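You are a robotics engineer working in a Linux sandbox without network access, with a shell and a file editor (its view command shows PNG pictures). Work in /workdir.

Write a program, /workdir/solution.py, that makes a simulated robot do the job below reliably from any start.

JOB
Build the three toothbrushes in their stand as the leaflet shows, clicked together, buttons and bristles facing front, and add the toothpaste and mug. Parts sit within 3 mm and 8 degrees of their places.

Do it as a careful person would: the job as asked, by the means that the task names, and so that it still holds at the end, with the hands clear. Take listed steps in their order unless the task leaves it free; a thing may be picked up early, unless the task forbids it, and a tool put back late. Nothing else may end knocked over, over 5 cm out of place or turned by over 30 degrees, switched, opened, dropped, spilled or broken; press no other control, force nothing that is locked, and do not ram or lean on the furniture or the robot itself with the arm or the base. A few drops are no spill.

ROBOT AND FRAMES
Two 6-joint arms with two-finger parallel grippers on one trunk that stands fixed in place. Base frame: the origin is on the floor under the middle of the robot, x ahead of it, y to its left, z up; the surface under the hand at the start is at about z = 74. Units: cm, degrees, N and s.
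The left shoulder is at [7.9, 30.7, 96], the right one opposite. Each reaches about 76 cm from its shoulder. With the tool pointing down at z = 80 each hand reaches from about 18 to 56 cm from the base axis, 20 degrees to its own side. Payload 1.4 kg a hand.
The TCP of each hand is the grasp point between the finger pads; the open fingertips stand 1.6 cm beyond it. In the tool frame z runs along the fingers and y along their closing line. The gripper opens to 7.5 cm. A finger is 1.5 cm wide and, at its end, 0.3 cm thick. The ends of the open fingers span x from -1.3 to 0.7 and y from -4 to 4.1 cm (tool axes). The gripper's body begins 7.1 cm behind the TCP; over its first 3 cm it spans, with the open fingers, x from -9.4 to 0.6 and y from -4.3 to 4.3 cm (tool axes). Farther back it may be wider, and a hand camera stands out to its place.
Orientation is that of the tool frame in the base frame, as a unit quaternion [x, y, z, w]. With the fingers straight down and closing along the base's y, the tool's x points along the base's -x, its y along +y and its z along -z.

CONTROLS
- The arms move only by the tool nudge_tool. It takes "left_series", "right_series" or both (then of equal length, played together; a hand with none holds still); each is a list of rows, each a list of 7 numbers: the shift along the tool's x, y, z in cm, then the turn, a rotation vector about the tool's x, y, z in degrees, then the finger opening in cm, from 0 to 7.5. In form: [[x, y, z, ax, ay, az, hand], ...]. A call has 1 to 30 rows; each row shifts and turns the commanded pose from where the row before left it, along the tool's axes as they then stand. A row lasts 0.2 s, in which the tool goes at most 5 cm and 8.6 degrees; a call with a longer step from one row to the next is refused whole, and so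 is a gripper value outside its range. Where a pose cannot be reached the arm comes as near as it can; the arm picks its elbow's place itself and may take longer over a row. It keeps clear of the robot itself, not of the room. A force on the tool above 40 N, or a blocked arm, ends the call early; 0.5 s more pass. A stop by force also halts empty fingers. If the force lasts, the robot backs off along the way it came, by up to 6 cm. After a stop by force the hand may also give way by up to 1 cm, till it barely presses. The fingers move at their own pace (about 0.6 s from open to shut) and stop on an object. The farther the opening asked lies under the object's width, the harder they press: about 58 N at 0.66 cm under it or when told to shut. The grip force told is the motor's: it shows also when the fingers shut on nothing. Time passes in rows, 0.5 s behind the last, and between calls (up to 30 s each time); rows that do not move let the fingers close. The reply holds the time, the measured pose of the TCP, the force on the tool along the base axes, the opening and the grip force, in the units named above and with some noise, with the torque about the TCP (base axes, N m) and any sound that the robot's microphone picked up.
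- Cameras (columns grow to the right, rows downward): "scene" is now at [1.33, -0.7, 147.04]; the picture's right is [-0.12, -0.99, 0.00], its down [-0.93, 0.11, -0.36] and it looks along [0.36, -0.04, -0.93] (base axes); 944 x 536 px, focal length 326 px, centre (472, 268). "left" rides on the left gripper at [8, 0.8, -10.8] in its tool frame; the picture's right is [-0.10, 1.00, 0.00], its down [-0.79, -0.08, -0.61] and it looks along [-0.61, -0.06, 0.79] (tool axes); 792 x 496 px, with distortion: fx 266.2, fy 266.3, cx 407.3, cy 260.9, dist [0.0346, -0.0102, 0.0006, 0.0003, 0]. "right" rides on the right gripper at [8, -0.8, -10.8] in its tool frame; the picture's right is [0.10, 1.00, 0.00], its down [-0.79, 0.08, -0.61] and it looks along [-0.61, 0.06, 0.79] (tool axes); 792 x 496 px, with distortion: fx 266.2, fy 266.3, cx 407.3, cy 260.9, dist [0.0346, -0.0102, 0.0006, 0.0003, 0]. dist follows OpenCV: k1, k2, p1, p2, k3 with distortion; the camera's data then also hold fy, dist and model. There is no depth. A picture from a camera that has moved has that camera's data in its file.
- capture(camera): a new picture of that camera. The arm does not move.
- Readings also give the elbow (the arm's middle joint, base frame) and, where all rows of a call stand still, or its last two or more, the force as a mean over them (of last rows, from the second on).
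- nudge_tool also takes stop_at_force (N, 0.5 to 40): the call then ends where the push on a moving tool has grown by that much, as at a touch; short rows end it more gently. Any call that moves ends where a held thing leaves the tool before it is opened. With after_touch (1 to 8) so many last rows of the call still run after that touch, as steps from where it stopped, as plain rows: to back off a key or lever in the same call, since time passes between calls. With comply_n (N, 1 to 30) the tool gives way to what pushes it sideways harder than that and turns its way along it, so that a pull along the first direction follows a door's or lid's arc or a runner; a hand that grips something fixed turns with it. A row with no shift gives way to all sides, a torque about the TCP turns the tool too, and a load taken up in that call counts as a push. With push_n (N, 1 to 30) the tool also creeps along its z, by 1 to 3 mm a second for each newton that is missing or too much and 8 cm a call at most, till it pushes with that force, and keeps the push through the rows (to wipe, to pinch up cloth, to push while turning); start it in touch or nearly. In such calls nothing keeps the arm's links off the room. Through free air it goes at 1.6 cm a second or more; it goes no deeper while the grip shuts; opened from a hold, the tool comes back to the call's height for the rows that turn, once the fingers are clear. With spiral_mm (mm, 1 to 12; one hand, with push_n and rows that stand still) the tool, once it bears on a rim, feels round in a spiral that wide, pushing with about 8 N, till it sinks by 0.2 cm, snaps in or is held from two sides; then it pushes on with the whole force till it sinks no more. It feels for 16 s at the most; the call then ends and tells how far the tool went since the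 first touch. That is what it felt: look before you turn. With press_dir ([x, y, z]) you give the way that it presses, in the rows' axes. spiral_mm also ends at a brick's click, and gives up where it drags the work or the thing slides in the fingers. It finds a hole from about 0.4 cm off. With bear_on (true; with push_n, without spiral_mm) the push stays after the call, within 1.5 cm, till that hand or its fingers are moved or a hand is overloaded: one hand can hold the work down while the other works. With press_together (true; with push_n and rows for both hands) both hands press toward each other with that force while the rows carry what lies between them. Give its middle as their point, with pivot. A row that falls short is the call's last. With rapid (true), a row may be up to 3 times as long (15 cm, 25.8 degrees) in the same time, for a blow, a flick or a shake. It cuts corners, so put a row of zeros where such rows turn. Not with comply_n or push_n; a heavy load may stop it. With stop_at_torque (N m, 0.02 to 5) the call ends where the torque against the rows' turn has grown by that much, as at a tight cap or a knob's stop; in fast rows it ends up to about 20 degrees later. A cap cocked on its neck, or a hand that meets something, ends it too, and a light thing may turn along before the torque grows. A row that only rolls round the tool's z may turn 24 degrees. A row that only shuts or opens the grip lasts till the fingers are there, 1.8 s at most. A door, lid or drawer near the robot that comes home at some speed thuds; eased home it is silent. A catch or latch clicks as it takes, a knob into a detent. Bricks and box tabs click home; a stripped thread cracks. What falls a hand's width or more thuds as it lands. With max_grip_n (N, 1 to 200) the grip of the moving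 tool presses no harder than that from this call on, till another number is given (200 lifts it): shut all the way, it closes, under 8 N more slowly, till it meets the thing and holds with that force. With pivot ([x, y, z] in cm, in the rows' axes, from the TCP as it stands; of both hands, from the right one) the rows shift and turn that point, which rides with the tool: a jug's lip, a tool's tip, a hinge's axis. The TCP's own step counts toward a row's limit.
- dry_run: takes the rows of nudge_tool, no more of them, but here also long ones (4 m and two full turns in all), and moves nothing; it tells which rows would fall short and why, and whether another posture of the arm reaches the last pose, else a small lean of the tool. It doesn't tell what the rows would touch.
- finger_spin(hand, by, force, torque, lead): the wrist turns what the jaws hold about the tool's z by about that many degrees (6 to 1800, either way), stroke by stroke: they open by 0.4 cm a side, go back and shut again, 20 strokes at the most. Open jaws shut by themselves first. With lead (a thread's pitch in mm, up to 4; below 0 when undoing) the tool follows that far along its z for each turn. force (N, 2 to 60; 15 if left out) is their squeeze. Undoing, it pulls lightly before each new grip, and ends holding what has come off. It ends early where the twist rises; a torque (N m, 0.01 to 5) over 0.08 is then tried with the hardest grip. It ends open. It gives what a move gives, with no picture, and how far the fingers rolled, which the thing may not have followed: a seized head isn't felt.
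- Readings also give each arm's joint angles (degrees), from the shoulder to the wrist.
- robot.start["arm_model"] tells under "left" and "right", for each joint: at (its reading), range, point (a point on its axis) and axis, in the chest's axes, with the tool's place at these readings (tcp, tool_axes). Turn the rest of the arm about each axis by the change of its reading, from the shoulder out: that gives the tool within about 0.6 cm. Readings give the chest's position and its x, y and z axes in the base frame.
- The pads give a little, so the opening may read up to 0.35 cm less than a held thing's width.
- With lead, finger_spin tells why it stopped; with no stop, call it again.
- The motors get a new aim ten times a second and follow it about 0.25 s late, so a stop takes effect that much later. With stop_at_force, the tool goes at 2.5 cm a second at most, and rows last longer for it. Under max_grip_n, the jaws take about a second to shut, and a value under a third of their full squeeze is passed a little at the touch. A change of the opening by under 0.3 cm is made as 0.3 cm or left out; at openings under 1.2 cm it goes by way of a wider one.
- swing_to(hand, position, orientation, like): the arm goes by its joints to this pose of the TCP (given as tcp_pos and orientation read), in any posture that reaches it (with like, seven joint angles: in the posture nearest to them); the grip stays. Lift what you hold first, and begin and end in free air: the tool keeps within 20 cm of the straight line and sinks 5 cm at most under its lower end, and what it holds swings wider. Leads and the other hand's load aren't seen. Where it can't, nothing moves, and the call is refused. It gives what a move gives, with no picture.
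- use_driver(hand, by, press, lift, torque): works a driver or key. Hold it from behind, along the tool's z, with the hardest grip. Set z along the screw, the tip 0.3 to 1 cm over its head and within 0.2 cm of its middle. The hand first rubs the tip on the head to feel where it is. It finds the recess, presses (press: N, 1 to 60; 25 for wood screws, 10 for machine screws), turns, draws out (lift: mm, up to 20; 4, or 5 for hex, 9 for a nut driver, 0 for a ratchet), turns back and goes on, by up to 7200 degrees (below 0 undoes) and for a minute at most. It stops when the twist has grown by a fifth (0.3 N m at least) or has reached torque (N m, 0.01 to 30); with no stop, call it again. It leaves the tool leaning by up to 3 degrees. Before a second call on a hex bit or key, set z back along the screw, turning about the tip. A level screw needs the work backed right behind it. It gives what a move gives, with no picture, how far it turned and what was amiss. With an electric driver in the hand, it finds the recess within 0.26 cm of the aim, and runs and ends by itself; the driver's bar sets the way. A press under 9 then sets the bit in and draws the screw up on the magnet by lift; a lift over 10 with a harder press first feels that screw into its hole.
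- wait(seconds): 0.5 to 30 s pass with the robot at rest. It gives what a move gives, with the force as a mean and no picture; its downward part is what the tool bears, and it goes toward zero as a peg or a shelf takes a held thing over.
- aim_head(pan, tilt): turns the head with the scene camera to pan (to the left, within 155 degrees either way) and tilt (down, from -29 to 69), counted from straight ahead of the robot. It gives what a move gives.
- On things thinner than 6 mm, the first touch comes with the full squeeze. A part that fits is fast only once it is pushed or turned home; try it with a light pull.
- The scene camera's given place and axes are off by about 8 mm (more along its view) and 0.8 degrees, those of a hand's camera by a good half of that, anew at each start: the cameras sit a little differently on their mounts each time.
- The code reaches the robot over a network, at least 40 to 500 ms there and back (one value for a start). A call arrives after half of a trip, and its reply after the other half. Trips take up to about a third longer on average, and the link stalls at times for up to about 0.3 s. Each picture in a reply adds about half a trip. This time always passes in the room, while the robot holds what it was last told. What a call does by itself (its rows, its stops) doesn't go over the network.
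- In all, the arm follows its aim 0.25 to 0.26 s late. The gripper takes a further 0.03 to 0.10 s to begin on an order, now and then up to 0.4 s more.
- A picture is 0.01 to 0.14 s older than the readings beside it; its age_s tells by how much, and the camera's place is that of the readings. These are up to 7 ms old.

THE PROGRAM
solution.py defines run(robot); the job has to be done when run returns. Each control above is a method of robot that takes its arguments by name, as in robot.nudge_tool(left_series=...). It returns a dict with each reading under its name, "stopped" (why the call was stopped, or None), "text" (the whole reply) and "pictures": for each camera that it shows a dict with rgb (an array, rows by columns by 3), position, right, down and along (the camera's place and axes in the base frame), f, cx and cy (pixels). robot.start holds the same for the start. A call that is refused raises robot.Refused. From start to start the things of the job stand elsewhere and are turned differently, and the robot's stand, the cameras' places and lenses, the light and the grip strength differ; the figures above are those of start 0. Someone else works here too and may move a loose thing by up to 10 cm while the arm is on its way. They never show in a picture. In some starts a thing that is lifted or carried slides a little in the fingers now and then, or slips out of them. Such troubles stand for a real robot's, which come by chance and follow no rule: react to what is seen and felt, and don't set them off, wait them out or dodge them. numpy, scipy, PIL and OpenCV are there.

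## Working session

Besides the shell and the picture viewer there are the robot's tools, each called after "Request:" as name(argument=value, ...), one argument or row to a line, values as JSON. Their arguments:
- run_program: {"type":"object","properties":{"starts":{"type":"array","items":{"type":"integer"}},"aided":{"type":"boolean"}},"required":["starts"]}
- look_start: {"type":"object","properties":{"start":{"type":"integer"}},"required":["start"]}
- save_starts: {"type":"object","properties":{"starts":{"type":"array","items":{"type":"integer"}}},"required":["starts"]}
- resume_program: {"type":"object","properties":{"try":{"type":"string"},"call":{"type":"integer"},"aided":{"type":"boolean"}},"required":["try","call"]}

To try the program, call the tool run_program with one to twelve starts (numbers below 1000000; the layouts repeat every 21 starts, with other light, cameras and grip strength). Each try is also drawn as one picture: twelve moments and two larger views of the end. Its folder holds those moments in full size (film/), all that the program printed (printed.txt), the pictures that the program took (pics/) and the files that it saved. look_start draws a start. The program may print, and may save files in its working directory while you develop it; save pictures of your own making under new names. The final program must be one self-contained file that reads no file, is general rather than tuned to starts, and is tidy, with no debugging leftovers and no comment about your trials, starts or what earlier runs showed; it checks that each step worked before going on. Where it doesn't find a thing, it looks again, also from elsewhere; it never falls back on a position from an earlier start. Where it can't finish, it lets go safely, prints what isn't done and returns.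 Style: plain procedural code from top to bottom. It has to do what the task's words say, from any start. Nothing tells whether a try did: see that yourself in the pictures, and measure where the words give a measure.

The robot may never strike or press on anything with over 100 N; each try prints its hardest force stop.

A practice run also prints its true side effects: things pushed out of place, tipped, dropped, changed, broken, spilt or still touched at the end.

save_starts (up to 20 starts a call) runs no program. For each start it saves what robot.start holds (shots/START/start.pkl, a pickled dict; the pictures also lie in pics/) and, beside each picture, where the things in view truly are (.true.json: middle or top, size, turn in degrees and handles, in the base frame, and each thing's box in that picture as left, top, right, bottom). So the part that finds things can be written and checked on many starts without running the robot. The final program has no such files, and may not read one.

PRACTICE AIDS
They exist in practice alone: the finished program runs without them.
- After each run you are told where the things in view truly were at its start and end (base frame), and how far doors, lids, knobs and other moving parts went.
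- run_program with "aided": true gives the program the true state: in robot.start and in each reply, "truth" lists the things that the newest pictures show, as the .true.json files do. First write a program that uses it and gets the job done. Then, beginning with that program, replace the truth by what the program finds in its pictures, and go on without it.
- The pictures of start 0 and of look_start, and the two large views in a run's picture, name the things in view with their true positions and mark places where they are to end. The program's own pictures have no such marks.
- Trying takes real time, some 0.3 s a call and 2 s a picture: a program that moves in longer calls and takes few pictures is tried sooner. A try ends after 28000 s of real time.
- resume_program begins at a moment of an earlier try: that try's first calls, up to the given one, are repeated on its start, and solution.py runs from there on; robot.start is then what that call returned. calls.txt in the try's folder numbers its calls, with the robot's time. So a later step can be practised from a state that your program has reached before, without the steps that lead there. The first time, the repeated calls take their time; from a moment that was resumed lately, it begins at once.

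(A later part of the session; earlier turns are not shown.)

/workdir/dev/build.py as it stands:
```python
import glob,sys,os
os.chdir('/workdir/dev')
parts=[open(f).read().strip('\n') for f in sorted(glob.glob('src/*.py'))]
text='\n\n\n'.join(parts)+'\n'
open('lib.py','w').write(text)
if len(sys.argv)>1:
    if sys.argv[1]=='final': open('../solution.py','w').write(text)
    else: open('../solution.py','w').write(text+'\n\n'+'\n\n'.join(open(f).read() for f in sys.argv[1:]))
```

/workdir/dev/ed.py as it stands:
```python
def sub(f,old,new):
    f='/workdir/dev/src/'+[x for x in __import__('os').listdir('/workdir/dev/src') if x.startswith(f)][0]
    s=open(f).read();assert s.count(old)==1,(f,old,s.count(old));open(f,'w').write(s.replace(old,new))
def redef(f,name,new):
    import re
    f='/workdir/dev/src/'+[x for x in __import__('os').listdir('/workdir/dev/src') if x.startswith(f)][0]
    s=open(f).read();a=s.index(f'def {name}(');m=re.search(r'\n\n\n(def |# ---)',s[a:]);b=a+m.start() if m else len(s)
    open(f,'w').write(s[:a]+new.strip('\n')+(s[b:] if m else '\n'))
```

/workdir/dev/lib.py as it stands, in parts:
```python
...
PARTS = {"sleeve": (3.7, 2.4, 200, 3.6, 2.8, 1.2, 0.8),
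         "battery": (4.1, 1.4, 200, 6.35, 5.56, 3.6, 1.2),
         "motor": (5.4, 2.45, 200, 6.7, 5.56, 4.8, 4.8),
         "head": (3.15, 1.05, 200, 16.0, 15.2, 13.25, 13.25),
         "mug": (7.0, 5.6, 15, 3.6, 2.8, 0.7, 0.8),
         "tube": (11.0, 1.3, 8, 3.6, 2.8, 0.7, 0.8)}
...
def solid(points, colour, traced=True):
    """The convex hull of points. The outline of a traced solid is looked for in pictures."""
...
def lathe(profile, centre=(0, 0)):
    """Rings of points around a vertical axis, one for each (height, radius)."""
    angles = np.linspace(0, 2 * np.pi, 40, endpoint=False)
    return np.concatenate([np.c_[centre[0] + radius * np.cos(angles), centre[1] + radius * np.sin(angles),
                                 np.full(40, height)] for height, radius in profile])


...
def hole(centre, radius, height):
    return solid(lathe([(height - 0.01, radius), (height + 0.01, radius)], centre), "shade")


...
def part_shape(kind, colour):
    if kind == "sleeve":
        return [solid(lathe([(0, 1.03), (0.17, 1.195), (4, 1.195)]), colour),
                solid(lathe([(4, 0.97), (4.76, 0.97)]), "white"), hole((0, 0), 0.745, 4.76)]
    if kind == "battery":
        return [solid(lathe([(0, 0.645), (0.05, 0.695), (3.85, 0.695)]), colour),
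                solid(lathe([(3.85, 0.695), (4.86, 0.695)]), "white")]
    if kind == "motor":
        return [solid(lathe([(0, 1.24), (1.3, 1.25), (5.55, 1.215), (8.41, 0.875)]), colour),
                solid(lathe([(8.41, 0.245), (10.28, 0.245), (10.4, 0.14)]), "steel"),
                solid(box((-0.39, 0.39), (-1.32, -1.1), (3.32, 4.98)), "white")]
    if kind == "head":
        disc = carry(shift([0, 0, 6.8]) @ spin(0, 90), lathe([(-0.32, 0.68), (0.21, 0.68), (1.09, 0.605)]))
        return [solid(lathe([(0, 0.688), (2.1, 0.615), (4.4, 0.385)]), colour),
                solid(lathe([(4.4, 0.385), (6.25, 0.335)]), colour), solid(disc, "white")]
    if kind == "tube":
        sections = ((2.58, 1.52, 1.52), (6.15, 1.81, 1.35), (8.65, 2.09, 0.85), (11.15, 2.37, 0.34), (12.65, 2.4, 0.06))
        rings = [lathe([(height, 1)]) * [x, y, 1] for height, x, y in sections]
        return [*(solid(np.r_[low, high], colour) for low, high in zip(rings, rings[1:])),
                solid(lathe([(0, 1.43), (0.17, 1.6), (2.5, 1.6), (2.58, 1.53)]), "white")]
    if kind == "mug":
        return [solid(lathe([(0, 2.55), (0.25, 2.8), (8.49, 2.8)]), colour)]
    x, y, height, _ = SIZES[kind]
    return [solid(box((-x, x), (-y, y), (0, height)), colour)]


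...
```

```bash
cd /workdir/dev; cat src/7*.py
```

```text
# ---------------------------------------------------------------- the hands' cameras

def travel(world, arm, goal, opening=None, settle=False):
    """Moves to a set of joint readings, over whatever is in the way."""
    opening = arm["opening"] if opening is None else opening
    if arm["adrift"]:
        anchor(arm)
    return glide(arm, route(world, arm, goal, opening), 3.0 if arm["load"] else 4.0, opening, settle)


def park(world, arm):
    if abs(arm["joints"] - PARKED[arm["hand"]]).max() > 4:
        travel(world, arm, PARKED[arm["hand"]])


def make_room(world, arm):
    for other in world["arms"]:
        if other is not arm:
            park(world, other)


def look(arm):
    """A picture of a hand's camera, placed by the arm's model."""
    picture = arm["robot"].capture(camera=arm["hand"])["pictures"][arm["hand"]]
    arm["joints"] = solve_joints(arm["hand"], camera_pose(picture) @ inv(arm["told_mount"]))
    view = make_view(picture, tool_at(arm) @ arm["mount"])
    view.update(wood=arm["wood"], tool=tool_at(arm), robot=[(tool_at(arm), hand_shape(arm["width"]))])
    return view


def camera_spread(arm, joints):
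    """How unsure the model leaves the camera's pose, along the camera's axes."""
    camera = tool_at(arm, joints) @ arm["mount"]
    rows = slopes(lambda model: step_between(camera, tool_at(arm, joints, model) @ arm["mount"]), arm["model"])[1]
    return np.sqrt(((rows @ arm["doubt"]) * rows).sum(-1))


def see_stand(world, arm, view):
    """Fits the stand to a hand's picture. Each good fit is kept for the arm's model."""
    stand = world["stand"]
    blockers = in_the_way(world, view, stand, world["block"], world["leaflet"])
    spread = 1.5 * camera_spread(arm, arm["joints"]) + np.repeat([0.3, 0.5], 3)
    search = spread[:2].max() + np.radians(spread[3:5].max()) * norm(stand["pose"][:3, 3] - view["pose"][:3, 3])
    best = dict(share=0)
    for depth, roll in ((0, 0), (0, 1), (0, -1), (1, 0), (-1, 0), (1, 1), (-1, -1), (1, -1), (-1, 1)):
        guess = view["pose"] @ motion(spread * [0, 0, depth, 0, 0, roll]) @ inv(view["pose"]) @ stand["pose"]
        seen = fit(view, stand["shape"], guess, spread, search, blockers, view["pose"])
        best = max(best, seen, key=lambda result: result["share"])
        if best["share"] > 0.72:
            break
    if best["share"] < 0.5 or best["count"] < 40:
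        return None
    scatter = inv(best["firm"] + np.diag(0.1 / spread ** 2)) + np.diag(np.repeat([0.06, 0.12], 3) ** 2)
    camera = stand["pose"] @ inv(best["pose"]) @ view["pose"]
    arm["sights"].append((arm["joints"], camera, np.linalg.cholesky(inv(scatter)).T))
    return best["pose"]


def refit_model(arm):
    """Fits the arm's errors to all the pictures of the stand that its camera has taken."""
    joints, cameras, weights = map(np.array, zip(*arm["sights"]))

    def misses(model):
        steps = step_between(cameras, tool_at(arm, joints, model) @ arm["mount"])
        return np.r_[np.einsum("nij,nj->ni", weights, steps).ravel(), model / MODEL_SPREAD]

    solution = least_squares(misses, arm["model"], loss="soft_l1", f_scale=2)
    arm["model"], arm["doubt"] = solution.x, inv(solution.jac.T @ solution.jac)


def refit_mount(arm, views):
    """Finds where the camera sits on the hand, from the fingers in its pictures."""
    for search in (1.3, 0):
        firm, pull = np.diag([6.0] * 3), 6.0 * (arm["mount"] - arm["told_mount"])[:3, 3]
        for view in views:
            seen = fit(dict(view, pose=arm["mount"]), view["robot"][0][1], np.eye(4), [1] * 3 + [0.001] * 3, search)
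            if seen["share"] > 0.7:
                firm, pull = firm + seen["firm"][:3, :3], pull + seen["firm"][:3, :3] @ seen["pose"][:3, 3]
        arm["mount"] = shift(-np.linalg.solve(firm, pull)) @ arm["mount"]


def outlooks(arm, target, points):
    """Joint readings, over the arm's part of the table, at which its camera has the points in view."""
    side = SIDE[arm["hand"]]
    heading, reach, height, turn, pitch = np.reshape(np.meshgrid(
        range(-60, 21, 16), (26, 34, 42, 50, 58), (88, 94, 100, 106), (-40, -20, 0, 20, 40), (0, 15, 30, 45)), (5, -1))
    angle = np.radians(side * heading)
    places = np.c_[ARM_BASE[arm["hand"]][:2] + reach[:, None] * np.c_[np.cos(angle), np.sin(angle)], height]
    tools = hand_pose(places, np.degrees(np.arctan2(*(target[:2] - places[:, :2]).T[::-1])) + turn, pitch)
    local = carry(inv(tools @ arm["mount"]), points)
    across, down = np.moveaxis(local[..., :2] / np.maximum(local[..., 2:], 0.01), -1, 0)
    in_view = (abs(across) < 1.2) & (down > -0.8) & (down < -0.05 + 0.3 * np.maximum(abs(across) - 0.3, 0))
    joints = joints_for(arm, tools)
    chosen = (joint_room(joints) > 12) & (abs(joints[:, 0]) < 62) & (in_view.mean(1) > 0.75)
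    return joints[chosen], norm(local[chosen], axis=-1).mean(1)


def calibrate(world, arm):
    """Looks at the stand from several sides, to learn where this arm's hand and camera truly are."""
    stand, views, woods = world["stand"]["pose"], [], []
    points = carry(stand, box(np.linspace(-16, 16, 5), (-4, 4), (STAND_TOP,)))
    for number in range(12):
        joints, distances = outlooks(arm, stand[:3, 3], points)
        spread = camera_spread(arm, joints)
        doubt = norm(spread * np.repeat([1, 0.25], 3), axis=1)
        spare = clearance(arm, joints, hand_balls(7.5), others(world)).min(1) - 2.5 - 1.5 * doubt
        worth = np.log(doubt) - distances / (50 if arm["sights"] else 10) + 3 * np.minimum(spare, 0)
        for view in views:
            worth -= np.exp(-(norm(joints - view["joints"], axis=1) / 25) ** 2)
        travel(world, arm, joints[worth.argmax()], (5.5, 2.5)[number % 2])
        view = look(arm)
        woods.append(wood_colour(view))
        view["joints"], view["wood"] = arm["joints"], np.nanmedian(woods, axis=0)
        arm["wood"] = view["wood"]
        views.append(view)
        if see_stand(world, arm, view) is not None:
            refit_model(arm)
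        if len(arm["sights"]) >= 7:
            break
    if len(arm["sights"]) >= 4:
        refit_mount(arm, views)
        refit_model(arm)
        arm["ready"] = True
# ---------------------------------------------------------------- keeping track of things

def move_slab(world, slab, pose):
    """Gives the stand, the board or the block a new pose, along with the parts on it."""
    for thing in world["parts"]:
        if thing["pose"] is not None and dict(stand=thing["placed"], board=thing["pegged"]).get(slab["kind"]):
            thing["pose"] = pose @ inv(slab["pose"]) @ thing["pose"]
    slab["pose"] = pose


def gone(world, view, thing):
    """Whether the head's picture has a thing's place in plain view, and the thing isn't there."""
    whole = outline(view, thing["shape"], thing["pose"], (), 1.5)
    line = outline(view, thing["shape"], thing["pose"], in_the_way(world, view, thing), 1.5)
    if len(line["points"]) < max(8, 0.7 * len(whole["points"])):
        return False
    return sweep(view, line, 4, 1, 1.2)[1] < 0.22


def relocate(world, view, thing):
    """Looks all over a picture for a part that isn't where it was. Returns whether it is found."""
    pose = find_loose(world, view, thing)
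    if pose is not None:
        thing.update(pose=pose, rough=True)
    return pose is not None


def survey(world):
    """Checks with the head's camera that everything is still in its place, and looks for what is not."""
    view, held = scene_view(world), [arm["load"][0] for arm in world["arms"] if arm["load"]]
    lost = [thing for thing in others(world, world["leaflet"], *held)
            if not thing["placed"] and not thing["rough"] and gone(world, view, thing)]
    if not lost:
        return
    for arm in world["arms"]:
        park(world, arm)
    view = scene_view(world)
    for thing in lost:
        if not gone(world, view, thing):
            continue
        if thing["kind"] in PARTS:
            relocate(world, view, thing)
        elif (pose := find_slab(view, thing, others(world, thing, *world["parts"]))) is not None:
            turn = wrap(yaw_of(pose) - yaw_of(thing["pose"]), 180)
            move_slab(world, thing, upright(pose[:3, 3], yaw_of(thing["pose"]) + turn))


def search(world, thing):
    """Looks for a part whose place is unknown: with the head, then with the hands, place by place."""
    for arm in world["arms"]:
        park(world, arm)
    if relocate(world, scene_view(world), thing):
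        return True
    places = table_grid((36, 61), (-45, 46), 22.0).reshape(-1, 3)
    for place in sorted(places, key=lambda place: norm(place - thing["last_seen"])):
        view = look_at(world, thing, place, 22, (0, 15, 30, 45), [], (0, 60, -60)[thing["stalls"] % 3])
        if view is not None and relocate(world, view, thing):
            return True
    return False


def look_at(world, thing, point, distance, pitches, views, heading=None):
    """A hand's picture of a point from a side that the views haven't had, or along a heading; or None."""
    turn, pitch = np.reshape(np.meshgrid(range(-180, 180, 15), pitches), (2, -1))
    tool = hand_pose(np.zeros(3), turn, pitch) @ shift([0, 0, -distance])
    grips = dict(tool=tool, clear=tool, opening=np.full(len(turn), 7.3))
    costs = grip_costs(world, thing, shift([point]), grips, 0)
    for number, arm in enumerate(world["arms"]):
        for view in views:
            unlike = norm(unit((tool @ arm["mount"])[:, :3, 3]) - unit(view["pose"][:3, 3] - point), axis=1)
            costs[0, number] += 6 * np.exp(-(unlike / 0.7) ** 2) + (view["hand"] != arm["hand"])
    if heading is not None:
        costs += (wrap(turn - heading) / 25) ** 2
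    leg = cheapest(world, costs, grips)
    if leg is None:
        return None
    make_room(world, leg["arm"])
    travel(world, leg["arm"], joints_for(leg["arm"], shift(point) @ leg["tool"]), leg["opening"])
    return dict(look(leg["arm"]), hand=leg["arm"]["hand"])


def fit_views(world, views, thing, pose):
    """Fits a part to pictures from several sides at once. Returns how well it fits, and its pose."""
    spread = np.array([1.0, 1.0, 0.8, 8, 8, 8] if tilt_of(pose) > 1 else [1.0, 1.0, 0.8, 3, 3, 0.01])
    prior, camera_doubt = np.diag(spread ** -2), np.diag(np.repeat([0.12, 0.5], 3) ** 2)
    for search in (2.0, 0.7):
        frame, firm, pull = shift(middle_of(thing, pose)), prior, np.zeros(6)
        fits = [fit(view, thing["shape"], pose, spread, search, in_the_way(world, view, thing), frame) for view in views]
        for seen in fits:
            if seen["share"] > 0.35:
                trust = inv(np.eye(6) + seen["firm"] @ camera_doubt)
                firm = firm + trust @ seen["firm"]
                pull = pull + trust @ (seen["firm"] + prior) @ step_between(frame, seen["pose"] @ inv(pose) @ frame)
        pose = frame @ motion(np.linalg.solve(firm, pull)) @ inv(frame) @ pose
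    fits = [fit(view, thing["shape"], pose, [0.15, 0.15, 0.15, 1, 1, 1], 0.3, in_the_way(world, view, thing), frame)
            for view in views]
    return np.mean([seen["share"] * shows_colour(view, thing, seen) for view, seen in zip(views, fits)]), pose


def come_to_rest(world, thing, pose):
    """A measured pose, set onto what the part stands or lies on if it is nearly there."""
    on_side, middle = tilt_of(pose) > 12, middle_of(thing, pose)
    if not on_side:
        pose = upright(middle - [0, 0, SIZES[thing["kind"]][2] / 2], yaw_of(pose))
    gaps = (middle[2] - SIZES[thing["kind"]][3] if on_side else pose[2, 3]) - TABLE - floors_at(world, thing, middle)
    gap = min(gaps, key=abs)
    return lifted(pose, -gap) if abs(gap) < 0.6 and (not on_side or abs(tilt_of(pose) - 90) < 7) else pose


def inspect(world, thing):
    """Looks at a part from two sides to learn just how it stands or lies. Returns whether it is there."""
    views, guesses, before = [], [], thing["pose"]
    for _ in range(2):
        view = look_at(world, thing, middle_of(thing), 6 + SIZES[thing["kind"]][2] / 2, (0, 15, 30, 45, 55), views)
        if view is None:
            break
        views.append(view)
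        guesses += [pose for pose in guess_poses(world, view, thing) if norm((pose - before)[:2, 3]) < 18][:5]
    rolls = (0, 90, 180, 270) if thing["kind"] == "head" else (0,)
    fits = [fit_views(world, views, thing, pose @ spin(2, roll)) for pose in guesses for roll in rolls]
    share, pose = max(fits, key=lambda result: result[0], default=(0, None))
    if share < 0.35:
        thing.update(pose=None, last_seen=before[:3, 3], pegged=False)
        return False
    if thing["pegged"] and norm((pose - before)[:3, 3]) < 1:
        thing.update(pose=before, rough=False)
    else:
        thing.update(pose=come_to_rest(world, thing, pose), rough=False, pegged=False, yaw_doubt=180)
    return True


def see_turn(world, view, thing):
    """Which way a standing part faces, by its button, bristles or crimp in a hand's picture.

    Returns the turn and its doubt, or None.
    """
    blockers, body, mark = in_the_way(world, view, thing), thing["shape"][:-1], thing["shape"][-1:]
    if thing["kind"] == "tube":
        body, mark = mark, body
    pose = fit(view, body, thing["pose"], [0.4, 0.4, 0.12, 0.3, 0.3, 0.01], 1.0, blockers)["pose"]
    best = (0.3, None)
    for turned in pose @ spin(2, np.arange(0, TURN_PERIOD[thing["kind"]], 8)):
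        line = outline(view, mark, turned, [*blockers, (pose, body)], 1.5)
        if len(line["points"]) > 20:
            best = max(best, (sweep(view, line, 1)[1], turned), key=lambda option: option[0])
    if best[1] is None:
        return None
    spread = np.array([0.1, 0.1, 0.12, 0.3, 0.3, 8])
    seen = fit(view, thing["shape"], best[1], spread, 0, blockers)
    return (yaw_of(seen["pose"]), 1 + 2 * narrowed(spread, seen)[5]) if seen["share"] > 0.55 else None


def find_turn(world, thing):
    """Looks at a standing part from one side after another until its turn is known. Returns whether it is."""
    kind, place, views, readings = thing["kind"], thing["pose"][:3, 3], [], []
    while thing["yaw_doubt"] > 3 and len(views) < 6:
        facing = yaw_of(thing["pose"]) + 90 if readings and kind == "motor" else None
        view = look_at(world, thing, place + [0, 0, MARK_HEIGHTS[kind]], 5,
                       (0, 15, 30, 45, 55) if kind == "tube" else (15, 25, 35, 45, 55), views, facing)
        if view is None:
            break
        views.append(view)
        readings += filter(None, [see_turn(world, view, thing)])
        for yaw, _ in readings:
            offsets, doubts = wrap(np.array(readings)[:, 0] - yaw, TURN_PERIOD[kind]), np.array(readings)[:, 1]
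            weights = (abs(offsets) < 10) / doubts ** 2
            if weights.sum() ** -0.5 < thing["yaw_doubt"]:
                thing.update(pose=upright(place, yaw + offsets @ weights / weights.sum()), yaw_doubt=weights.sum() ** -0.5)
    return thing["yaw_doubt"] < 6


def see_part(world, view, thing, search):
    """Fits a part that stands or lies near its known pose to a hand's picture. Returns whether it is there."""
    yaw = 3 if fallen(thing) else min(thing["yaw_doubt"], 10) if thing["kind"] in TURN_PERIOD else 0.01
    spread, frame = np.array([search / 3, search / 3, 0.12, 0.3, 0.3, yaw]), shift(middle_of(thing))
    seen = max((fit(view, thing["shape"], thing["pose"], spread, reach, in_the_way(world, view, thing), frame)
                for reach in (0, search)), key=lambda result: result["share"])
    if seen["share"] < 0.55 or not shows_colour(view, thing, seen):
        return False
    thing.update(pose=seen["pose"], yaw_doubt=min(thing["yaw_doubt"], 1 + 2 * narrowed(spread, seen)[5]))
    return True


def shows_colour(view, thing, seen):
    """Whether a part's colour fills the outline that was fitted for it."""
    if not seen["count"]:
        return False
    line = seen["line"]
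    inner = (line["pixels"] - 3 * line["normals"])[line["colours"] == thing["colour"]]
    return len(inner) > 0 and likeness(sample(view["rgb"], inner[None]), thing["colour"], view["wood"]).mean() > 0.3


def see_board(world, view):
    """Sharpens the board's pose, and with it the turn that its parts share."""
    board = world["board"]
    seen = fit(view, board["shape"], board["pose"], [0.7, 0.7, 0.2, 0.3, 0.3, 2], 1.5, in_the_way(world, view))
    if seen["share"] > 0.5 and seen["count"] > 50:
        board["pose"] = upright([*seen["pose"][:2, 3], TABLE], yaw_of(seen["pose"]))
        for thing in world["parts"]:
            if thing["pegged"] and thing["pose"] is not None:
                thing["pose"] = min(pegs_of(board["pose"], thing["kind"]), key=lambda peg: norm((peg - thing["pose"])[:3, 3]))
```

```bash
cd /workdir/dev; cat src/8*.py src/9*.py; cat log.py hooks.py x7.py n.sh lg.py
```

```text
# ---------------------------------------------------------------- taking a part

def pinch_height(held):
    """How far over its foot a part is between the finger pads."""
    return carry(inv(held), [[0, 0, 0.4]])[0, 2]


def see_load(world, arm, view):
    """Measures how the part sits in the hand, in which it may have slid. Returns whether it is still there."""
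    thing, held = arm["load"]
    if arm["width"] < 0.4:
        return False
    blockers = [*in_the_way(world, view, thing), (view["tool"], shadow_shape(arm["width"]))]
    pose, yaw = view["tool"] @ held, 1 if thing["kind"] in ("motor", "tube") else 0.01
    frame = pose @ shift([0, 0, pinch_height(held)]) @ spin(2, yaw_of(inv(held) @ spin(2, 90)) - 90)
    best = fit(view, thing["shape"], pose, [0.05, 0.15, 0.06, 2, 0.4, yaw], 0.6, blockers, frame)
    for drop in (0, 0.7, 1.4, 2.1) * int(best["share"] < 0.88):
        seen = fit(view, thing["shape"], lifted(pose, -drop), [0.15, 0.15, 0.35, 3, 3, 2 * yaw], 1.0, blockers, frame)
        seen["share"] -= 0.1 + 0.02 * drop
        if seen["share"] > best["share"] and middle_of(thing, seen["pose"])[2] < middle_of(thing, pose)[2] + 0.4:
            best = seen
    if best["share"] > 0.35:
        arm["load"] = (thing, inv(view["tool"]) @ best["pose"])
    return True


def reach_for(world, thing, leg):
    """Brings the open fingers around a part, by sight. Returns the last picture, or None if the part isn't there."""
    arm, expected = leg["arm"], thing["pose"]
    travel(world, arm, joints_for(arm, expected @ leg["clear"]), leg["opening"], settle=True)
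    view = look(arm)
    if thing["pegged"]:
        see_board(world, view)
    if not see_part(world, view, thing, 2.0):
        thing["rough"] = True
        relocate(world, view, thing)
        return None
    if norm((thing["pose"] - expected)[:3, 3]) > 2:
        return None
    way = [thing["pose"] @ leg["clear"]]
    for _ in range(3):
        slide(arm, [*way, lifted(thing["pose"], -0.15 * fallen(thing)) @ leg["tool"]])
        view, way = look(arm), []
        if not see_part(world, view, thing, 0.6):
            let_go(arm, leg)
            return None
        miss = step_between(lifted(thing["pose"], -0.15 * fallen(thing)) @ leg["tool"], view["tool"])
        if norm(miss[:3]) < 0.25 and norm(miss[3:]) < 3:
            break
    return view


def take(world, thing, leg):
    """Grips a part and lifts it. Returns whether it is in the hand."""
    arm, view = leg["arm"], reach_for(world, thing, leg)
    if view is None:
        return False
    set_fingers(arm, 0, thing["force"])
    if fallen(thing):
        gripped = 0.65 * leg["width"] - 0.2 < arm["width"] < leg["width"] + 0.6
    else:
        gripped = abs(arm["width"] + 0.1 - leg["width"]) < 0.45
    if not gripped:
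        thing["rough"] = not thing["pegged"]
        let_go(arm, leg)
        return False
    held = inv(view["tool"]) @ thing["pose"]
    arm["load"] = (thing, shift([0, -carry(held, [[0, 0, pinch_height(held)]])[0, 1], 0]) @ held)
    thing["pegged"] = False
    slide(arm, [lifted(tool_at(arm), LIFT)], 1.0, False)
    if not see_load(world, arm, look(arm)):
        give_up_load(arm)
        return False
    short = LIFT - (tool_at(arm) @ arm["load"][1] - thing["pose"])[2, 3]
    if short > 1.1:
        slide(arm, [lifted(tool_at(arm), short + 0.3)], 1.0, False)
    return True


def let_go(arm, leg):
    """Opens the fingers and draws the hand clear of the part."""
    tool = tool_at(arm)
    play(arm, [arm["aim"]] * 3, leg["opening"])
    if arm["adrift"]:
        play(arm, arm["aim"] + tremor(np.linspace(3, 0, 7)))
        arm["lag"] = arm["aim"] - arm["joints"]
    arm["load"] = None
    slide(arm, [tool, tool @ inv(leg["tool"]) @ leg["clear"]], 1.5, False)


def give_up_load(arm):
    """Draws the hand up after a part has slipped out of it; the part has to be found again."""
    arm["load"][0].update(pose=None, last_seen=tool_at(arm)[:3, 3], stalls=0)
    arm["load"] = None
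    slide(arm, [lifted(tool_at(arm), 5)], 1.5, False)


# ---------------------------------------------------------------- putting a part in its place

def see_seat(world, arm, view):
    """Where the held part's seat is as a hand's picture shows it, by the stand and the part below; or None."""
    thing, held = arm["load"]
    stand, base, seat = world["stand"], base_of(world, thing), seat_of(world, thing)
    load = (view["tool"] @ held, thing["shape"])
    frame, spread = shift(carry(seat, [[0, 0, thing["rim"] - thing["home"]]])[0]), np.array([0.3, 0.3, 0.2, 0.3, 0.3, 0.4])
    seen = fit(view, stand["shape"], stand["pose"], spread, 1.0, [load, *in_the_way(world, view, thing, stand)], frame)
    error = np.eye(4)
    if seen["share"] > 0.55:
        error, spread = seen["pose"] @ inv(stand["pose"]), narrowed(spread, seen)
    if base is not None:
        pose = error @ seat_of(world, base)
        below = fit(view, base["shape"], pose, np.hypot(spread, [0.1, 0.1, 0.03, 0.3, 0.3, 1.5]), 0.3 + 2 * spread[:2].max(),
                    [load, *in_the_way(world, view, thing, base)], error @ frame)
        if below["share"] > 0.45:
            return shift(((below["pose"] @ inv(pose) - np.eye(4)) @ error @ frame)[:3, 3]) @ error @ seat
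    return error @ seat if seen["share"] > 0.55 else None


def follow_stand(world, arm, view):
    """Looks for a stand that has shifted in a hand's picture, and gives it its new pose."""
    stand, (thing, held) = world["stand"], arm["load"]
    blockers = [(view["tool"] @ held, thing["shape"]), *in_the_way(world, view, thing, stand)]
    seen = fit(view, stand["shape"], stand["pose"], [1.5, 1.5, 0.2, 0.3, 0.3, 3], 3.0, blockers)
    if seen["share"] > 0.6 and seen["count"] > 60:
        move_slab(world, stand, upright([*seen["pose"][:2, 3], TABLE], yaw_of(seen["pose"])))


def foot_over(arm, seat):
    """The held part's foot beside its seat's axis (x, y) and over the table (z)."""
    thing, held = arm["load"]
    return (inv(seat) @ tool_at(arm) @ held)[:3, 3] + [0, 0, thing["home"]]


def tool_for(arm, seat, height):
    """The tool's pose that has the held part's foot on its seat's axis at a height over the table."""
    thing, held = arm["load"]
    return seat @ shift([0, 0, height - thing["home"]]) @ inv(held)


def line_up(world, arm, turn):
    """Brings the held part close over its seat. Returns the seat's pose, or None if part or stand are gone."""
    thing, seats = arm["load"][0], []
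    for number in range(2):
        view = look(arm)
        if not see_load(world, arm, view):
            return None
        seat = see_seat(world, arm, view)
        if seat is None or norm((seat - seat_of(world, thing))[:2, 3]) > 0.8:
            follow_stand(world, arm, view)
            seat = see_seat(world, arm, view)
        if seat is None:
            return None
        seats.append(seat @ turn)
        if number == 0:
            slide(arm, [tool_for(arm, seats[0], thing["hover"])])
    return seats[1] @ motion(0.4 * step_between(seats[1], seats[0]))


def press_home(arm, seat):
    """Pushes the held part straight down, harder each time, until it snaps in. Returns whether it did.

    A brush head that sinks all the way under a light push is beside its shaft, not on it.
    """
    thing = arm["load"][0]
    home, newton = joints_for(arm, tool_for(arm, seat, thing["home"])) + arm["lag"], give(arm, 1)
    text = play(arm, np.linspace(arm["aim"], home + 3 * newton, 7)[1:])["text"]
    beside = thing["kind"] == "head" and foot_over(arm, seat)[2] < thing["home"] + 0.55
    for push in PUSHES:
        if "snap" in text or beside:
            break
        forces = np.linspace(3, push, 5)
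        text = play(arm, home + np.outer([*forces, *forces[::-1]], newton), rapid=True)["text"]
    if not arm["adrift"]:
        play(arm, np.linspace(arm["aim"], home, 4)[1:])
    return "snap" in text


def try_spot(arm, seat, offset):
    """Lowers the held part at one spot over its seat and, if it goes in there, brings it home. Returns whether it did."""
    thing = arm["load"][0]
    guess = shift(spin(2, yaw_of(tool_at(arm) @ FINGERS_DOWN))[:3, :2] @ offset) @ seat
    slide(arm, [lifted(tool_at(arm), thing["hover"] - foot_over(arm, seat)[2]), tool_for(arm, guess, thing["hover"])])
    if arm["width"] < 0.4:
        return False
    sink(arm, tool_for(arm, guess, thing["rim"] - 0.3), 1.5)
    foot = foot_over(arm, guess)
    if foot[2] > thing["rim"] - 0.3 or norm(foot[:2]) > 0.9 or arm["width"] < 0.4:
        return False
    found = guess @ shift([*foot[:2] / 3, 0])
    if thing["kind"] in PEG_ROWS:
        return press_home(arm, found)
    sink(arm, tool_for(arm, found, thing["release"]), 0.5)
    return foot_over(arm, seat)[2] < thing["release"] + 0.55


def insert(world, thing, leg):
    """Carries the held part to its seat and puts it in. Returns whether it is home."""
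    arm = leg["arm"]
    travel(world, arm, joints_for(arm, tool_for(arm, seat_of(world, thing) @ leg["goal"], thing["hover"] + 1.3)), settle=True)
    for offsets in FEELS:
        seat = line_up(world, arm, leg["goal"])
        if seat is None:
            return False
        for offset in offsets:
            if try_spot(arm, seat, offset):
                return True
            if arm["width"] < 0.4:
                return False
            if arm["adrift"]:
                break
        slide(arm, [lifted(tool_at(arm), thing["hover"] + 1 - foot_over(arm, seat)[2])], 1.0)
        if arm["adrift"]:
            anchor(arm)
    return False


def set_down(world, arm, spot):
    """Lowers the held part onto the table. Returns whether it got there."""
    thing = arm["load"][0]
    travel(world, arm, joints_for(arm, lifted(spot, 2.0) @ inv(arm["load"][1])), settle=True)
    if not see_load(world, arm, look(arm)):
        return False
    held = arm["load"][1]
    slide(arm, [lifted(spot, 0.6) @ inv(held)])
    sink(arm, lifted(spot, -0.25) @ inv(held))
    pose, was_down = tool_at(arm) @ held, fallen(thing)
    if tilt_of(spot) > 45:
        thing.update(pose=pose, rough=True)
    else:
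        thing.update(pose=upright([*pose[:2, 3], TABLE], yaw_of(pose)), yaw_doubt=180 if was_down else 2)
    return arm["width"] > 0.4


def spare_spot(world, thing, leg):
    """A free spot on the table that the hand reaches with its present grip, or else where the part came from."""
    spots = free_spots(world, thing, fallen(thing))
    grip = {name: np.array([leg[name]]) for name in ("tool", "clear", "opening")}
    costs = grip_costs(world, thing, spots, grip, LIFT)[:, list(SIDE).index(leg["arm"]["hand"]), 0]
    costs += norm(spots[:, :3, 3] - tool_at(leg["arm"])[:3, 3], axis=1) / 20
    return spots[costs.argmin()] if np.isfinite(costs).any() else thing["pose"]


def sits_right(world, thing):
    """Whether a part that needs no click has been seen all the way down in its seat, and rightly turned."""
    step = step_between(seat_of(world, thing), thing["pose"])
    turned = thing["kind"] == "tube" and (thing["yaw_doubt"] > 6 or abs(wrap(step[5], 180)) > 5.5)
    return thing["kind"] not in PEG_ROWS and at_seat(world, thing) and step[2] < 0.5 and not turned


def see_home(world, arm, thing):
    """Checks by sight that a part that was let go in its seat has come to rest there."""
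    view = look(arm)
    if thing["kind"] == "battery":
        return colour_along(view, thing["pose"], (5.3, 6.0), thing["colour"]) < 0.5
    thing.update(yaw_doubt=4)
    thing["rough"] = not see_part(world, view, thing, 0.8)
    return not thing["rough"] and sits_right(world, thing)


def do_leg(world, thing, leg):
    """Takes a part and brings it to its seat or to a spot on the table. Returns whether that went as planned."""
    arm, start = leg["arm"], thing["pose"]
    make_room(world, arm)
    if not take(world, thing, leg):
        thing["misses"].append((arm["hand"], start @ leg["tool"]))
        return False
    survey(world)
    done = insert(world, thing, leg) if leg["to_seat"] else set_down(world, arm, leg["goal"])
    if not done and arm["width"] > 0.4:
        thing["misses"].append((arm["hand"], tool_for(arm, seat_of(world, thing) @ leg["goal"], thing["release"])))
        set_down(world, arm, spare_spot(world, thing, leg))
    if arm["width"] < 0.4 and not done:
        give_up_load(arm)
        return True
    let_go(arm, leg)
    if done and leg["to_seat"]:
        thing["pose"] = seat_of(world, thing) @ leg["goal"]
        thing["placed"] = thing["kind"] in PEG_ROWS or see_home(world, arm, thing)
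    return done
# ---------------------------------------------------------------- the job

def next_part(world):
    """The part to work on: one that is lost or has fallen, or else one of the leaflet's earliest open step."""
    todo = [thing for thing in world["parts"]
            if not thing["placed"] and thing["tries"] < MOST_TRIES and thing["stalls"] < MOST_STALLS]
    upset = [thing for thing in todo if thing["pose"] is None or thing["rough"] or fallen(thing)]
    for thing in upset:
        if thing["stalls"] < 2:
            return thing
    for kinds in STEPS:
        due = [thing for thing in todo if thing["kind"] in kinds and (base_of(world, thing) or dict(placed=True))["placed"]]
        due = [thing for thing in due if thing["stalls"] == min(other["stalls"] for other in due)]
        if due:
            return next((thing for thing in due if any(thing is other for other in upset)), None) or best_order(world, due)[1][0]
    return None


def work_on(world, thing):
    """Does what a part needs next: finding, a closer look or a carry. Returns whether that got anywhere."""
    if thing["pose"] is None:
        return search(world, thing)
    if thing["rough"]:
        return inspect(world, thing)
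    if thing["kind"] in TURN_PERIOD and thing["yaw_doubt"] >= 6 and not fallen(thing):
        return find_turn(world, thing)
    if sits_right(world, thing):
        thing["placed"] = True
        return True
    leg = plan_leg(world, thing)
    return leg is not None and do_leg(world, thing, leg)


def get_ready(world):
    """Clears the head's view, finds the things and measures the arms. Returns whether the job can begin."""
    for arm in world["arms"]:
        glide(arm, [PARKED[arm["hand"]]])
    for pan, tilt in ((0, 55), (0, 63), (20, 55), (-20, 55)):
        world["robot"].aim_head(pan=pan, tilt=tilt)
        if first_survey(world, scene_view(world)):
            break
    else:
        return False
    for arm in world["arms"]:
        calibrate(world, arm)
        park(world, arm)
    return any(arm["ready"] for arm in world["arms"])


def run(robot):
    world = new_world(robot)
    if get_ready(world):
        while True:
            survey(world)
            thing = next_part(world)
            if thing is None:
                break
            thing["tries"] += 1
            if not work_on(world, thing):
                thing["stalls"] += 1
        for arm in world["arms"]:
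            park(world, arm)
    left = [f"{thing.get('hole', '')} {thing['kind']}".strip() for thing in world["parts"] if not thing["placed"]]
    print("Not in place: " + ", ".join(left) if left else "All parts are in place.")
# ---- development logging
import pickle as _pk, time as _tm, sys as _sys, traceback as _tb
np.set_printoptions(precision=2,suppress=True,linewidth=200)
LOG=[];CUR=[None];TRUTH=[None];_F=open('notes.txt','w');_T0=_tm.time()
def note(*a): print(*a,file=_F,flush=True)
class Spy:
    def __init__(s,r): s.r=r;s.start=r.start;s.Refused=r.Refused;s.n=0;s.k=-1
    def __getattr__(s,k):
        f=getattr(s.r,k)
        def g(**kw):
            r=f(**kw);s.n+=1
            if k=='capture':
                s.k+=1;TRUTH[0]=r.get('truth');s.pic=r['pictures'][kw['camera']]
                if kw['camera']=='scene' and not hasattr(s,'saved') and TRUTH[0]: s.saved=1;_pk.dump(dict(pic=s.pic,truth=TRUTH[0]),open('scene.pkl','wb'))
            else:
                s.last=r
                extra=[l for l in r['text'].split('\n') if l and not l.startswith(('t:','stops so far','left_','right_','chest','head','left joints','right joints'))]
                if extra or r['stopped']: note('   #',s.n,'TEXT',str(extra)[:170])
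            return r
        return g
_look=look
def look(arm):
    q=arm['joints'];v=_look(arm);R=arm['robot'];fr=_sys._getframe(1)
    LOG.append(dict(n=R.n,k=R.k,where=fr.f_code.co_name if fr.f_code.co_name!='look_at' else fr.f_back.f_code.co_name,hand=arm['hand'],pic={k:x for k,x in R.pic.items() if k!='rgb'},truth=TRUTH[0],read=q,
       arm={k:arm[k] for k in('hand','joints','aim','lag','width','opening','mount','told_mount','model','doubt','wood')},extra=dict(table=W[0].get('table'),scene_error=W[0]['scene_error'],state=[(t['pegged'],t['yaw_doubt'],t['rough']) for t in W[0]['things']],cur=CUR[0]),load=arm['load'] and (arm['load'][0]['kind'],arm['load'][0]['colour'],arm['load'][1].copy()),
       things=[(t['kind'],t['colour'],None if t['pose'] is None else t['pose'].copy(),t['placed']) for t in W[0]['things']],fits=[]))
    v['n']=R.n;return v
_fit=fit
def fit(view,shape,pose,spread,search=0.0,blockers=(),frame=None):
    r=_fit(view,shape,pose,spread,search,blockers,frame)
    if LOG and view.get('n')==LOG[-1]['n'] and len(LOG[-1]['fits'])<16: LOG[-1]['fits'].append(dict(by=_sys._getframe(1).f_code.co_name,prior=pose,**{k:r[k] for k in('pose','share','count','found','blur') if k in r},**({'line':dict(pixels=r['line']['pixels'].astype(np.float32))} if 'line' in r else {})))
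    return r
W=[None];_nw=new_world
def new_world(robot): W[0]=_nw(robot);return W[0]
_run=run
def run(robot):
    try: _run(Spy(robot))
    except Exception: note(_tb.format_exc());print(_tb.format_exc()[-600:])
    finally:
        note('real',round(_tm.time()-_T0),'cpu',round(_tm.process_time()));_pk.dump(LOG,open('log.pkl','wb'));_pk.dump(SCENES,open('scenes.pkl','wb'))
_sv=scene_view;SCENES=[]
def scene_view(world):
    v=_sv(world);R=world['robot']
    SCENES.append(dict(n=R.n,k=R.k,view={k:x for k,x in v.items() if k not in('rgb','robot')},arms=[{k:a[k] for k in('hand','joints','model')} for a in world['arms']],truth=TRUTH[0],
       things=[(t['kind'],t['colour'],None if t['pose'] is None else t['pose'].copy(),t['placed']) for t in world['things']]))
    return v
# ---- development hooks
NAMES={'sleeve':'battery sleeve','battery':'toothbrush battery','motor':'motor unit','head':'brush head','tube':'toothpaste tube','mug':'tooth mug'}
TS=[None]
def tr(kind,p):
    T=TRUTH[0] or [];s=[t for t in T if t['name']=='toothbrush stand'];c=[t for t in T if t['name']==NAMES[kind]]
    if s: TS[0]=upright([*s[0]['centre'][:2],74],s[0]['yaw'])
    if not c or TS[0] is None or p is None: return ''
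    S=W[0]['stand']['pose'];p=TS[0]@inv(upright([*S[:2,3],74],yaw_of(S)))@p;mid=carry(p,[[0,0,SIZES[kind][2]/2]])[0]
    t=min(c,key=lambda t:norm(t['centre']-mid))
    return f"|true {t['centre']-mid} z{t['foot_top_z'][0]} t{t['tilt']}"+(f" y{wrap(t['yaw']-yaw_of(p),TURN_PERIOD[kind]):.0f}" if kind in TURN_PERIOD else '')
def nm(t): return t['kind']+'.'+t.get('hole',t['colour'])[0]
def sh(k=1): return ' '.join(f"{f['share']:.2f}" for f in LOG[-1]['fits'][-k:])
def hook(name,after=None,before=None):
    f=globals()[name]
    def g(*a,**k):
        b=before(*a) if before else None;r=f(*a,**k)
        if after: after(r,b,*a)
        return r
    globals()[name]=g
R=lambda:W[0]['robot']
def _dl(w,t,l):
    T=l['tool'];P=t['pose']@T
    note('==',nm(t),l['arm']['hand'],'head',round(yaw_of(P@FINGERS_DOWN)),'pitch',round(np.degrees(np.arcsin(-P[2,0]))),f"cost {l['cost']:.1f}",
      f"FALLEN rel {tilt_of(T@FINGERS_DOWN):.0f} level {T[2,3]:.1f} open {l['opening']:.1f}" if fallen(t) else '','' if l['to_seat'] else f"relay {l['goal'][:2,3]} tilt {tilt_of(l['goal']):.0f}",'call',R().n)
hook('do_leg',lambda r,b,w,t,l:note('  END',r,'placed',t['placed']),_dl)
def _wo(w,t): CUR[0]=[k for k,x in enumerate(w['things']) if x is t][0]
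hook('work_on',lambda r,b,w,t:r or note('  STALL',nm(t),t['stalls']+1),_wo)
def ps(t): return None if t['pose'] is None else f"{middle_of(t)} tilt {tilt_of(t['pose']):.0f} to {np.degrees(np.arctan2(*t['pose'][1::-1,2])):.0f}"
hook('inspect',lambda r,b,w,t:note('  INSPECT',R().n,nm(t),r,ps(t),tr(t['kind'],t['pose'])))
hook('see_turn',lambda r,b,w,v,t:note('  turn',R().n,nm(t),r and f"doubt {r[1]:.1f} "+tr(t['kind'],upright(t['pose'][:3,3],r[0]))))
hook('find_turn',lambda r,b,w,t:note('  TURN',R().n,nm(t),f"doubt {t['yaw_doubt']:.1f}",tr(t['kind'],t['pose'])))
hook('see_home',lambda r,b,w,a,t:note('  home' if r else '  NOT HOME',R().n))
hook('follow_stand',lambda r,b,w,a,v:note('  FOLLOW STAND',step_between(b,w['stand']['pose'])),lambda w,a,v:w['stand']['pose'])
hook('see_part',lambda r,b,w,v,t,s:note('  see',R().n,r,sh(2),np.r_[(t['pose']-b)[:3,3],step_between(b,t['pose'])[5]],tr(t['kind'],t['pose'])),lambda w,v,t,s:t['pose'])
hook('see_board',lambda r,b,w,v:note('  board',sh(),step_between(b,w['board']['pose'])[[0,1,5]]),lambda w,v:w['board']['pose'])
def _sl(r,h,w,a,v):
    t,n=a['load']
    if not r: return note('  LOAD GONE',R().n,a['width']) 
    F=upright([0,0,0],yaw_of(v['tool']@FINGERS_DOWN))[:3,:3].T
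    note('  load',R().n,'w',a['width'],sh(5),'foot',F@(v['tool']@n-v['tool']@h)[:3,3],'rot',F@(v['tool']@h)[:3,:3]@step_between(h,n)[3:],tr(t['kind'],v['tool']@n))
hook('see_load',_sl,lambda w,a,v:a['load'][1])
hook('see_seat',lambda r,b,w,a,v:note('  seat',sh(1+(base_of(w,a['load'][0]) is not None)),None if r is None else f"base {(r-seat_of(w,a['load'][0]))[:2,3]} foot {foot_over(a,r)-[0,0,a['load'][0]['rim']]}"),lambda w,a,v:w['stand']['pose'])
def _sk(r,b,a,t,*s):
    F=upright([0,0,0],yaw_of(t@FINGERS_DOWN))[:3,:3].T;th=a['load'][0];S=seat_of(W[0],th)
    rel=lambda T:F@((T@a['load'][1])[:3,3]-S[:3,3])+[0,0,th['home']-th['rim']]
    if norm(rel(t)[:2])>3: return note('  SINK',R().n,'short',(tool_at(a)-t)[:3,3])
    x=''
    if PEEK and th['kind']=='head':
        q=a['joints'];look(a);a['joints']=q
        x=[(k['name'][:5],k['centre'],k['foot_top_z'][0],k['tilt'],k['yaw']) for k in TRUTH[0] or [] if k['name'] in ('motor unit','brush head') and norm(np.array(k['centre'][:2])-S[:2,3])<2.5]
    note('  SINK',R().n,*s,'aim',rel(t),'from',rel(b),'end',rel(tool_at(a)),x)
PEEK=False;FINAL=True
hook('sink',_sk,lambda a,*_:tool_at(a))
hook('press_home',lambda r,b,a,s:note('  PRESS',r,'calls',R().n-b,'foot',foot_over(a,s)),lambda a,s:R().n)
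hook('relocate',lambda r,b,w,v,t,*_:note('  RELOCATE',R().n,nm(t),r,ps(t),tr(t['kind'],t['pose'])))
hook('gone',lambda r,b,w,v,t,*_:r and note('  GONE',R().n,nm(t)))
hook('search',None,lambda w,t:note('  SEARCH',nm(t)))
hook('take',lambda r,b,w,t,l:r or note('  TAKE FAILED width',l['arm']['width']))
hook('calibrate',lambda r,b,w,a:note('calibrated',a['hand'],a['ready'],len(a['sights']),R().n))
_run2=run
def run(robot):
    _run2(robot)
    if TRUTH[0] and FINAL:
        r=robot.capture(camera='scene');TRUTH[0]=r['truth']
        for t in W[0]['parts']: note('FINAL',nm(t),t['placed'],tr(t['kind'],seat_of(W[0],t)))
# ---- development: let go of parts on purpose in mid-carry, to practise the rescue
DROP=dict(sleeve=1,battery=1,motor=1,head=1,mug=1,tube=1);RNG=[None]
_travel=travel
def travel(world,arm,goal,opening=None,settle=False):
    if RNG[0] is None:
        RNG[0]=np.random.default_rng(int(abs(world['robot'].start['left_tcp_pos'][0])*1000))
    if arm['load'] and settle:
        t=arm['load'][0]
        if DROP[t['kind']]>0 and not t.get('dropped') and not fallen(t):
            DROP[t['kind']]-=1;t['dropped']=1
            aims=fill_in(arm['hand'],np.array([arm['aim'],*(np.array(route(world,arm,goal,0))+arm['lag'])]),3.0)
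            k=int(RNG[0].integers(1,len(aims)));aims=aims[:k+3]
            if len(aims)>28: play(arm,aims[:-28]);k-=len(aims)-28;aims=aims[-28:]
            poses=links(arm['hand'],[arm['aim'],*aims,*[aims[-1]]*2])[3];w=min(arm['width']+1.0,7.5)
            r=arm['robot'].nudge_tool(**{arm['hand']+'_series':[[*step_between(a,b).tolist(),0.0 if i<k else w] for i,(a,b) in enumerate(zip(poses,poses[1:]))]})
            arm.update(aim=aims[-1],joints=read_joints(arm['hand'],r),opening=w,width=0.0)
            note('  DROPPED',nm(t),'row',k,'at',poses[k][:3,3]);return r
    return _travel(world,arm,goal,opening,settle)
#!/bin/bash
grep -E "^==|TEXT|GONE|RELOC|FAILED|SEARCH|real|None|DROP|INSP|TURN|STALL|NOT HOME|FOLLOW|Error" /workdir/runs/*$1*/notes.txt | grep -v "heard: snap'\]" | cut -c1-${2:-150}
from dv import *
import os
def load(d):
    d=glob.glob(f'/workdir/runs/*{d}*')[-1] if not os.path.isdir(d) else d
    L=pickle.load(open(d+'/log.pkl','rb'))
    for e in L: e['dir']=d
    return L
def view_of(e):
    f=sorted((f for f in glob.glob(e['dir']+'/pics/*.png') if '/000_' not in f),key=lambda f:int(os.path.basename(f).split('_')[0]))[e['k']];rgb=cv2.imread(f)[:,:,::-1]
    a=e['arm'];v=make_view(dict(e['pic'],rgb=rgb),tool_at(a)@a['mount']);v.update(wood=a['wood'],tool=tool_at(a),hand=e['hand'],robot=[(tool_at(a),hand_shape(a['width']))]);return v
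def show(es,cols=6,size=330,pick=lambda e:e['fits'],pad=15):
    sheet([draw(view_of(e),pick(e),pad,size,f"{e['n']} {e['where']} "+' '.join(f"{f['share']:.2f}" for f in pick(e))) for e in es],cols)
def world_of(e):
    parts=[new_thing(k,"green" if k=="battery" else c)|dict(hole=c) for k in ("sleeve","battery","motor","head") for c in BRUSH_HOLES]+[new_thing("mug","yellow"),new_thing("tube","blue")]
    fixed=dict(stand=new_thing("stand","white"),board=new_thing("board","grey"),block=new_thing("block","grey"),leaflet=new_thing("leaflet","white"))
    w=dict(fixed,parts=parts,things=[*fixed.values(),*parts],table=e['extra']['table'],scene_error=e['extra']['scene_error'])
    for t,(k,c,p,placed),s in zip(w['things'],e['things'],e['extra']['state']): t.update(pose=p,placed=placed,pegged=s[0],yaw_doubt=s[1],rough=len(s)>2 and s[2])
    return w
```

```bash
cd /workdir/dev; cat dv.py t50.py t52.py; ls /workdir/runs | tail -12; python3 t50.py 023_start66 414 416
```

```text
import pickle,glob,json,sys,time
from lib import *
np.set_printoptions(precision=2,suppress=True,linewidth=220)
def draw(view,results,pad=20,size=330,tag=''):
    px=np.concatenate([r['line']['pixels'] for r in results if 'line' in r]) if any('line' in r for r in results) else np.array([[300,200],[500,300]])
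    c=(px.min(0)+px.max(0))/2;half=(px.max(0)-px.min(0)).max()/2+pad;k=size/2/half
    g=(np.stack(np.meshgrid(np.arange(size),np.arange(size)),-1)-size/2)/k+c
    im=np.ascontiguousarray(cv2.remap(view['rgb'],g.astype(np.float32),None,cv2.INTER_CUBIC).clip(0,255).astype(np.uint8)[:,:,::-1])
    for r in results:
        if 'line' not in r: continue
        for u,f in zip(r['line']['pixels'],r['found']): cv2.circle(im,tuple((((u-c)*k+size/2)*16).astype(int)),12,(0,255,0) if f else (0,0,255),-1,cv2.LINE_AA,4)
    cv2.putText(im,tag,(3,13),0,.45,(255,255,0),1);return im
def sheet(ims,cols=6,name='a.png'):
    ims=list(ims)
    while len(ims)%cols: ims.append(np.zeros_like(ims[0]))
    cv2.imwrite('/workdir/dev/'+name,np.vstack([np.hstack(ims[i:i+cols]) for i in range(0,len(ims),cols)]))
KIND={'battery sleeve':'sleeve','toothbrush battery':'battery','motor unit':'motor','brush head':'head','toothpaste tube':'tube','tooth mug':'mug','peg board':'board','cell block':'block','toothbrush stand':'stand'}
def tpose(t): return upright([*t['centre'][:2],t['foot_top_z'][0]],t['yaw'])
from lg import *
# t50.py run call call ... : whole hand pictures, small
L=load(sys.argv[1]);ims=[]
for n in map(int,sys.argv[2:]):
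    e=min(L,key=lambda e:abs(e['n']-n));im=np.ascontiguousarray(view_of(e)['rgb'][:,:,::-1].astype(np.uint8))
    im=cv2.resize(im[:330,130:680],None,fx=.9,fy=.9,interpolation=cv2.INTER_AREA);cv2.putText(im,f"{e['n']} {e['where']}",(3,13),0,.45,(255,255,0),1);ims.append(im)
sheet(ims,3)
from lg import *
ims=[];D=[]
for d in ('022_start53','022_start55','022_start56','022_start65','023_start66'):
    L=load(d)
    for e in L:
        T=[t for t in e['truth'] or [] if t['name']=='toothpaste tube']
        p=e['things'][17][2]
        if not T or p is None: continue
        v=view_of(e) if norm((tool_at(e['arm'])-p)[:3,3])<22 and not e['load'] and T[0]['tilt']<1 and norm(middle_of(dict(kind='tube'),p)-T[0]['centre'])<1 else None
        if v is None: continue
        w=world_of(e);t=w['things'][17]
        r=fit(v,t['shape'],p,[.5,.5,.2,.3,.3,4],1,in_the_way(w,v,t))
        if r['count']>60:
            D.append((v,r['pose'],in_the_way(w,v,t),T[0]));ims.append(draw(v,[r],10,400,f"{d[-2:]} {e['n']} {r['share']:.2f}"))
print(len(D));pickle.dump(D,open('/tmp/tube.pkl','wb'))
sheet(ims[::max(1,len(ims)//8)][:8],4)
017_start46
017_start47
018_start47
019_start47
020_start47
021_start45
022_start53
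022_start55
022_start56
022_start65
023_start66
023_start68
```

View /workdir/dev/a.png

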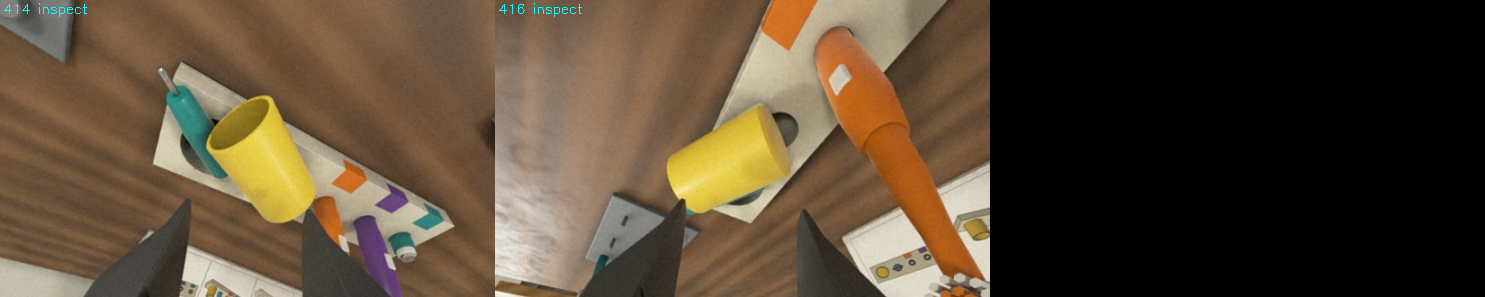

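```bash
cd /workdir/dev; python3 - <<'E'
from ed import *
sub('20','''        return [solid(lathe([(0, 2.55), (0.25, 2.8), (8.49, 2.8)]), colour)]''','''        return [solid(lathe([(0, 2.55), (0.25, 2.8), (8.49, 2.8)]), colour), hole((0, 0), 2.58, 8.49)]''')
E
cat > x8.py <<'E'
STEPS=(["mug","tube"],)
PARTS['tube']=(11.0,1.3,200,3.6,2.8,0.7,0.8)
PARTS['mug']=(7.0,5.6,200,3.6,2.8,0.7,0.8)
E
python3 build.py log.py hooks.py x8.py
```

```text
(no output)
```

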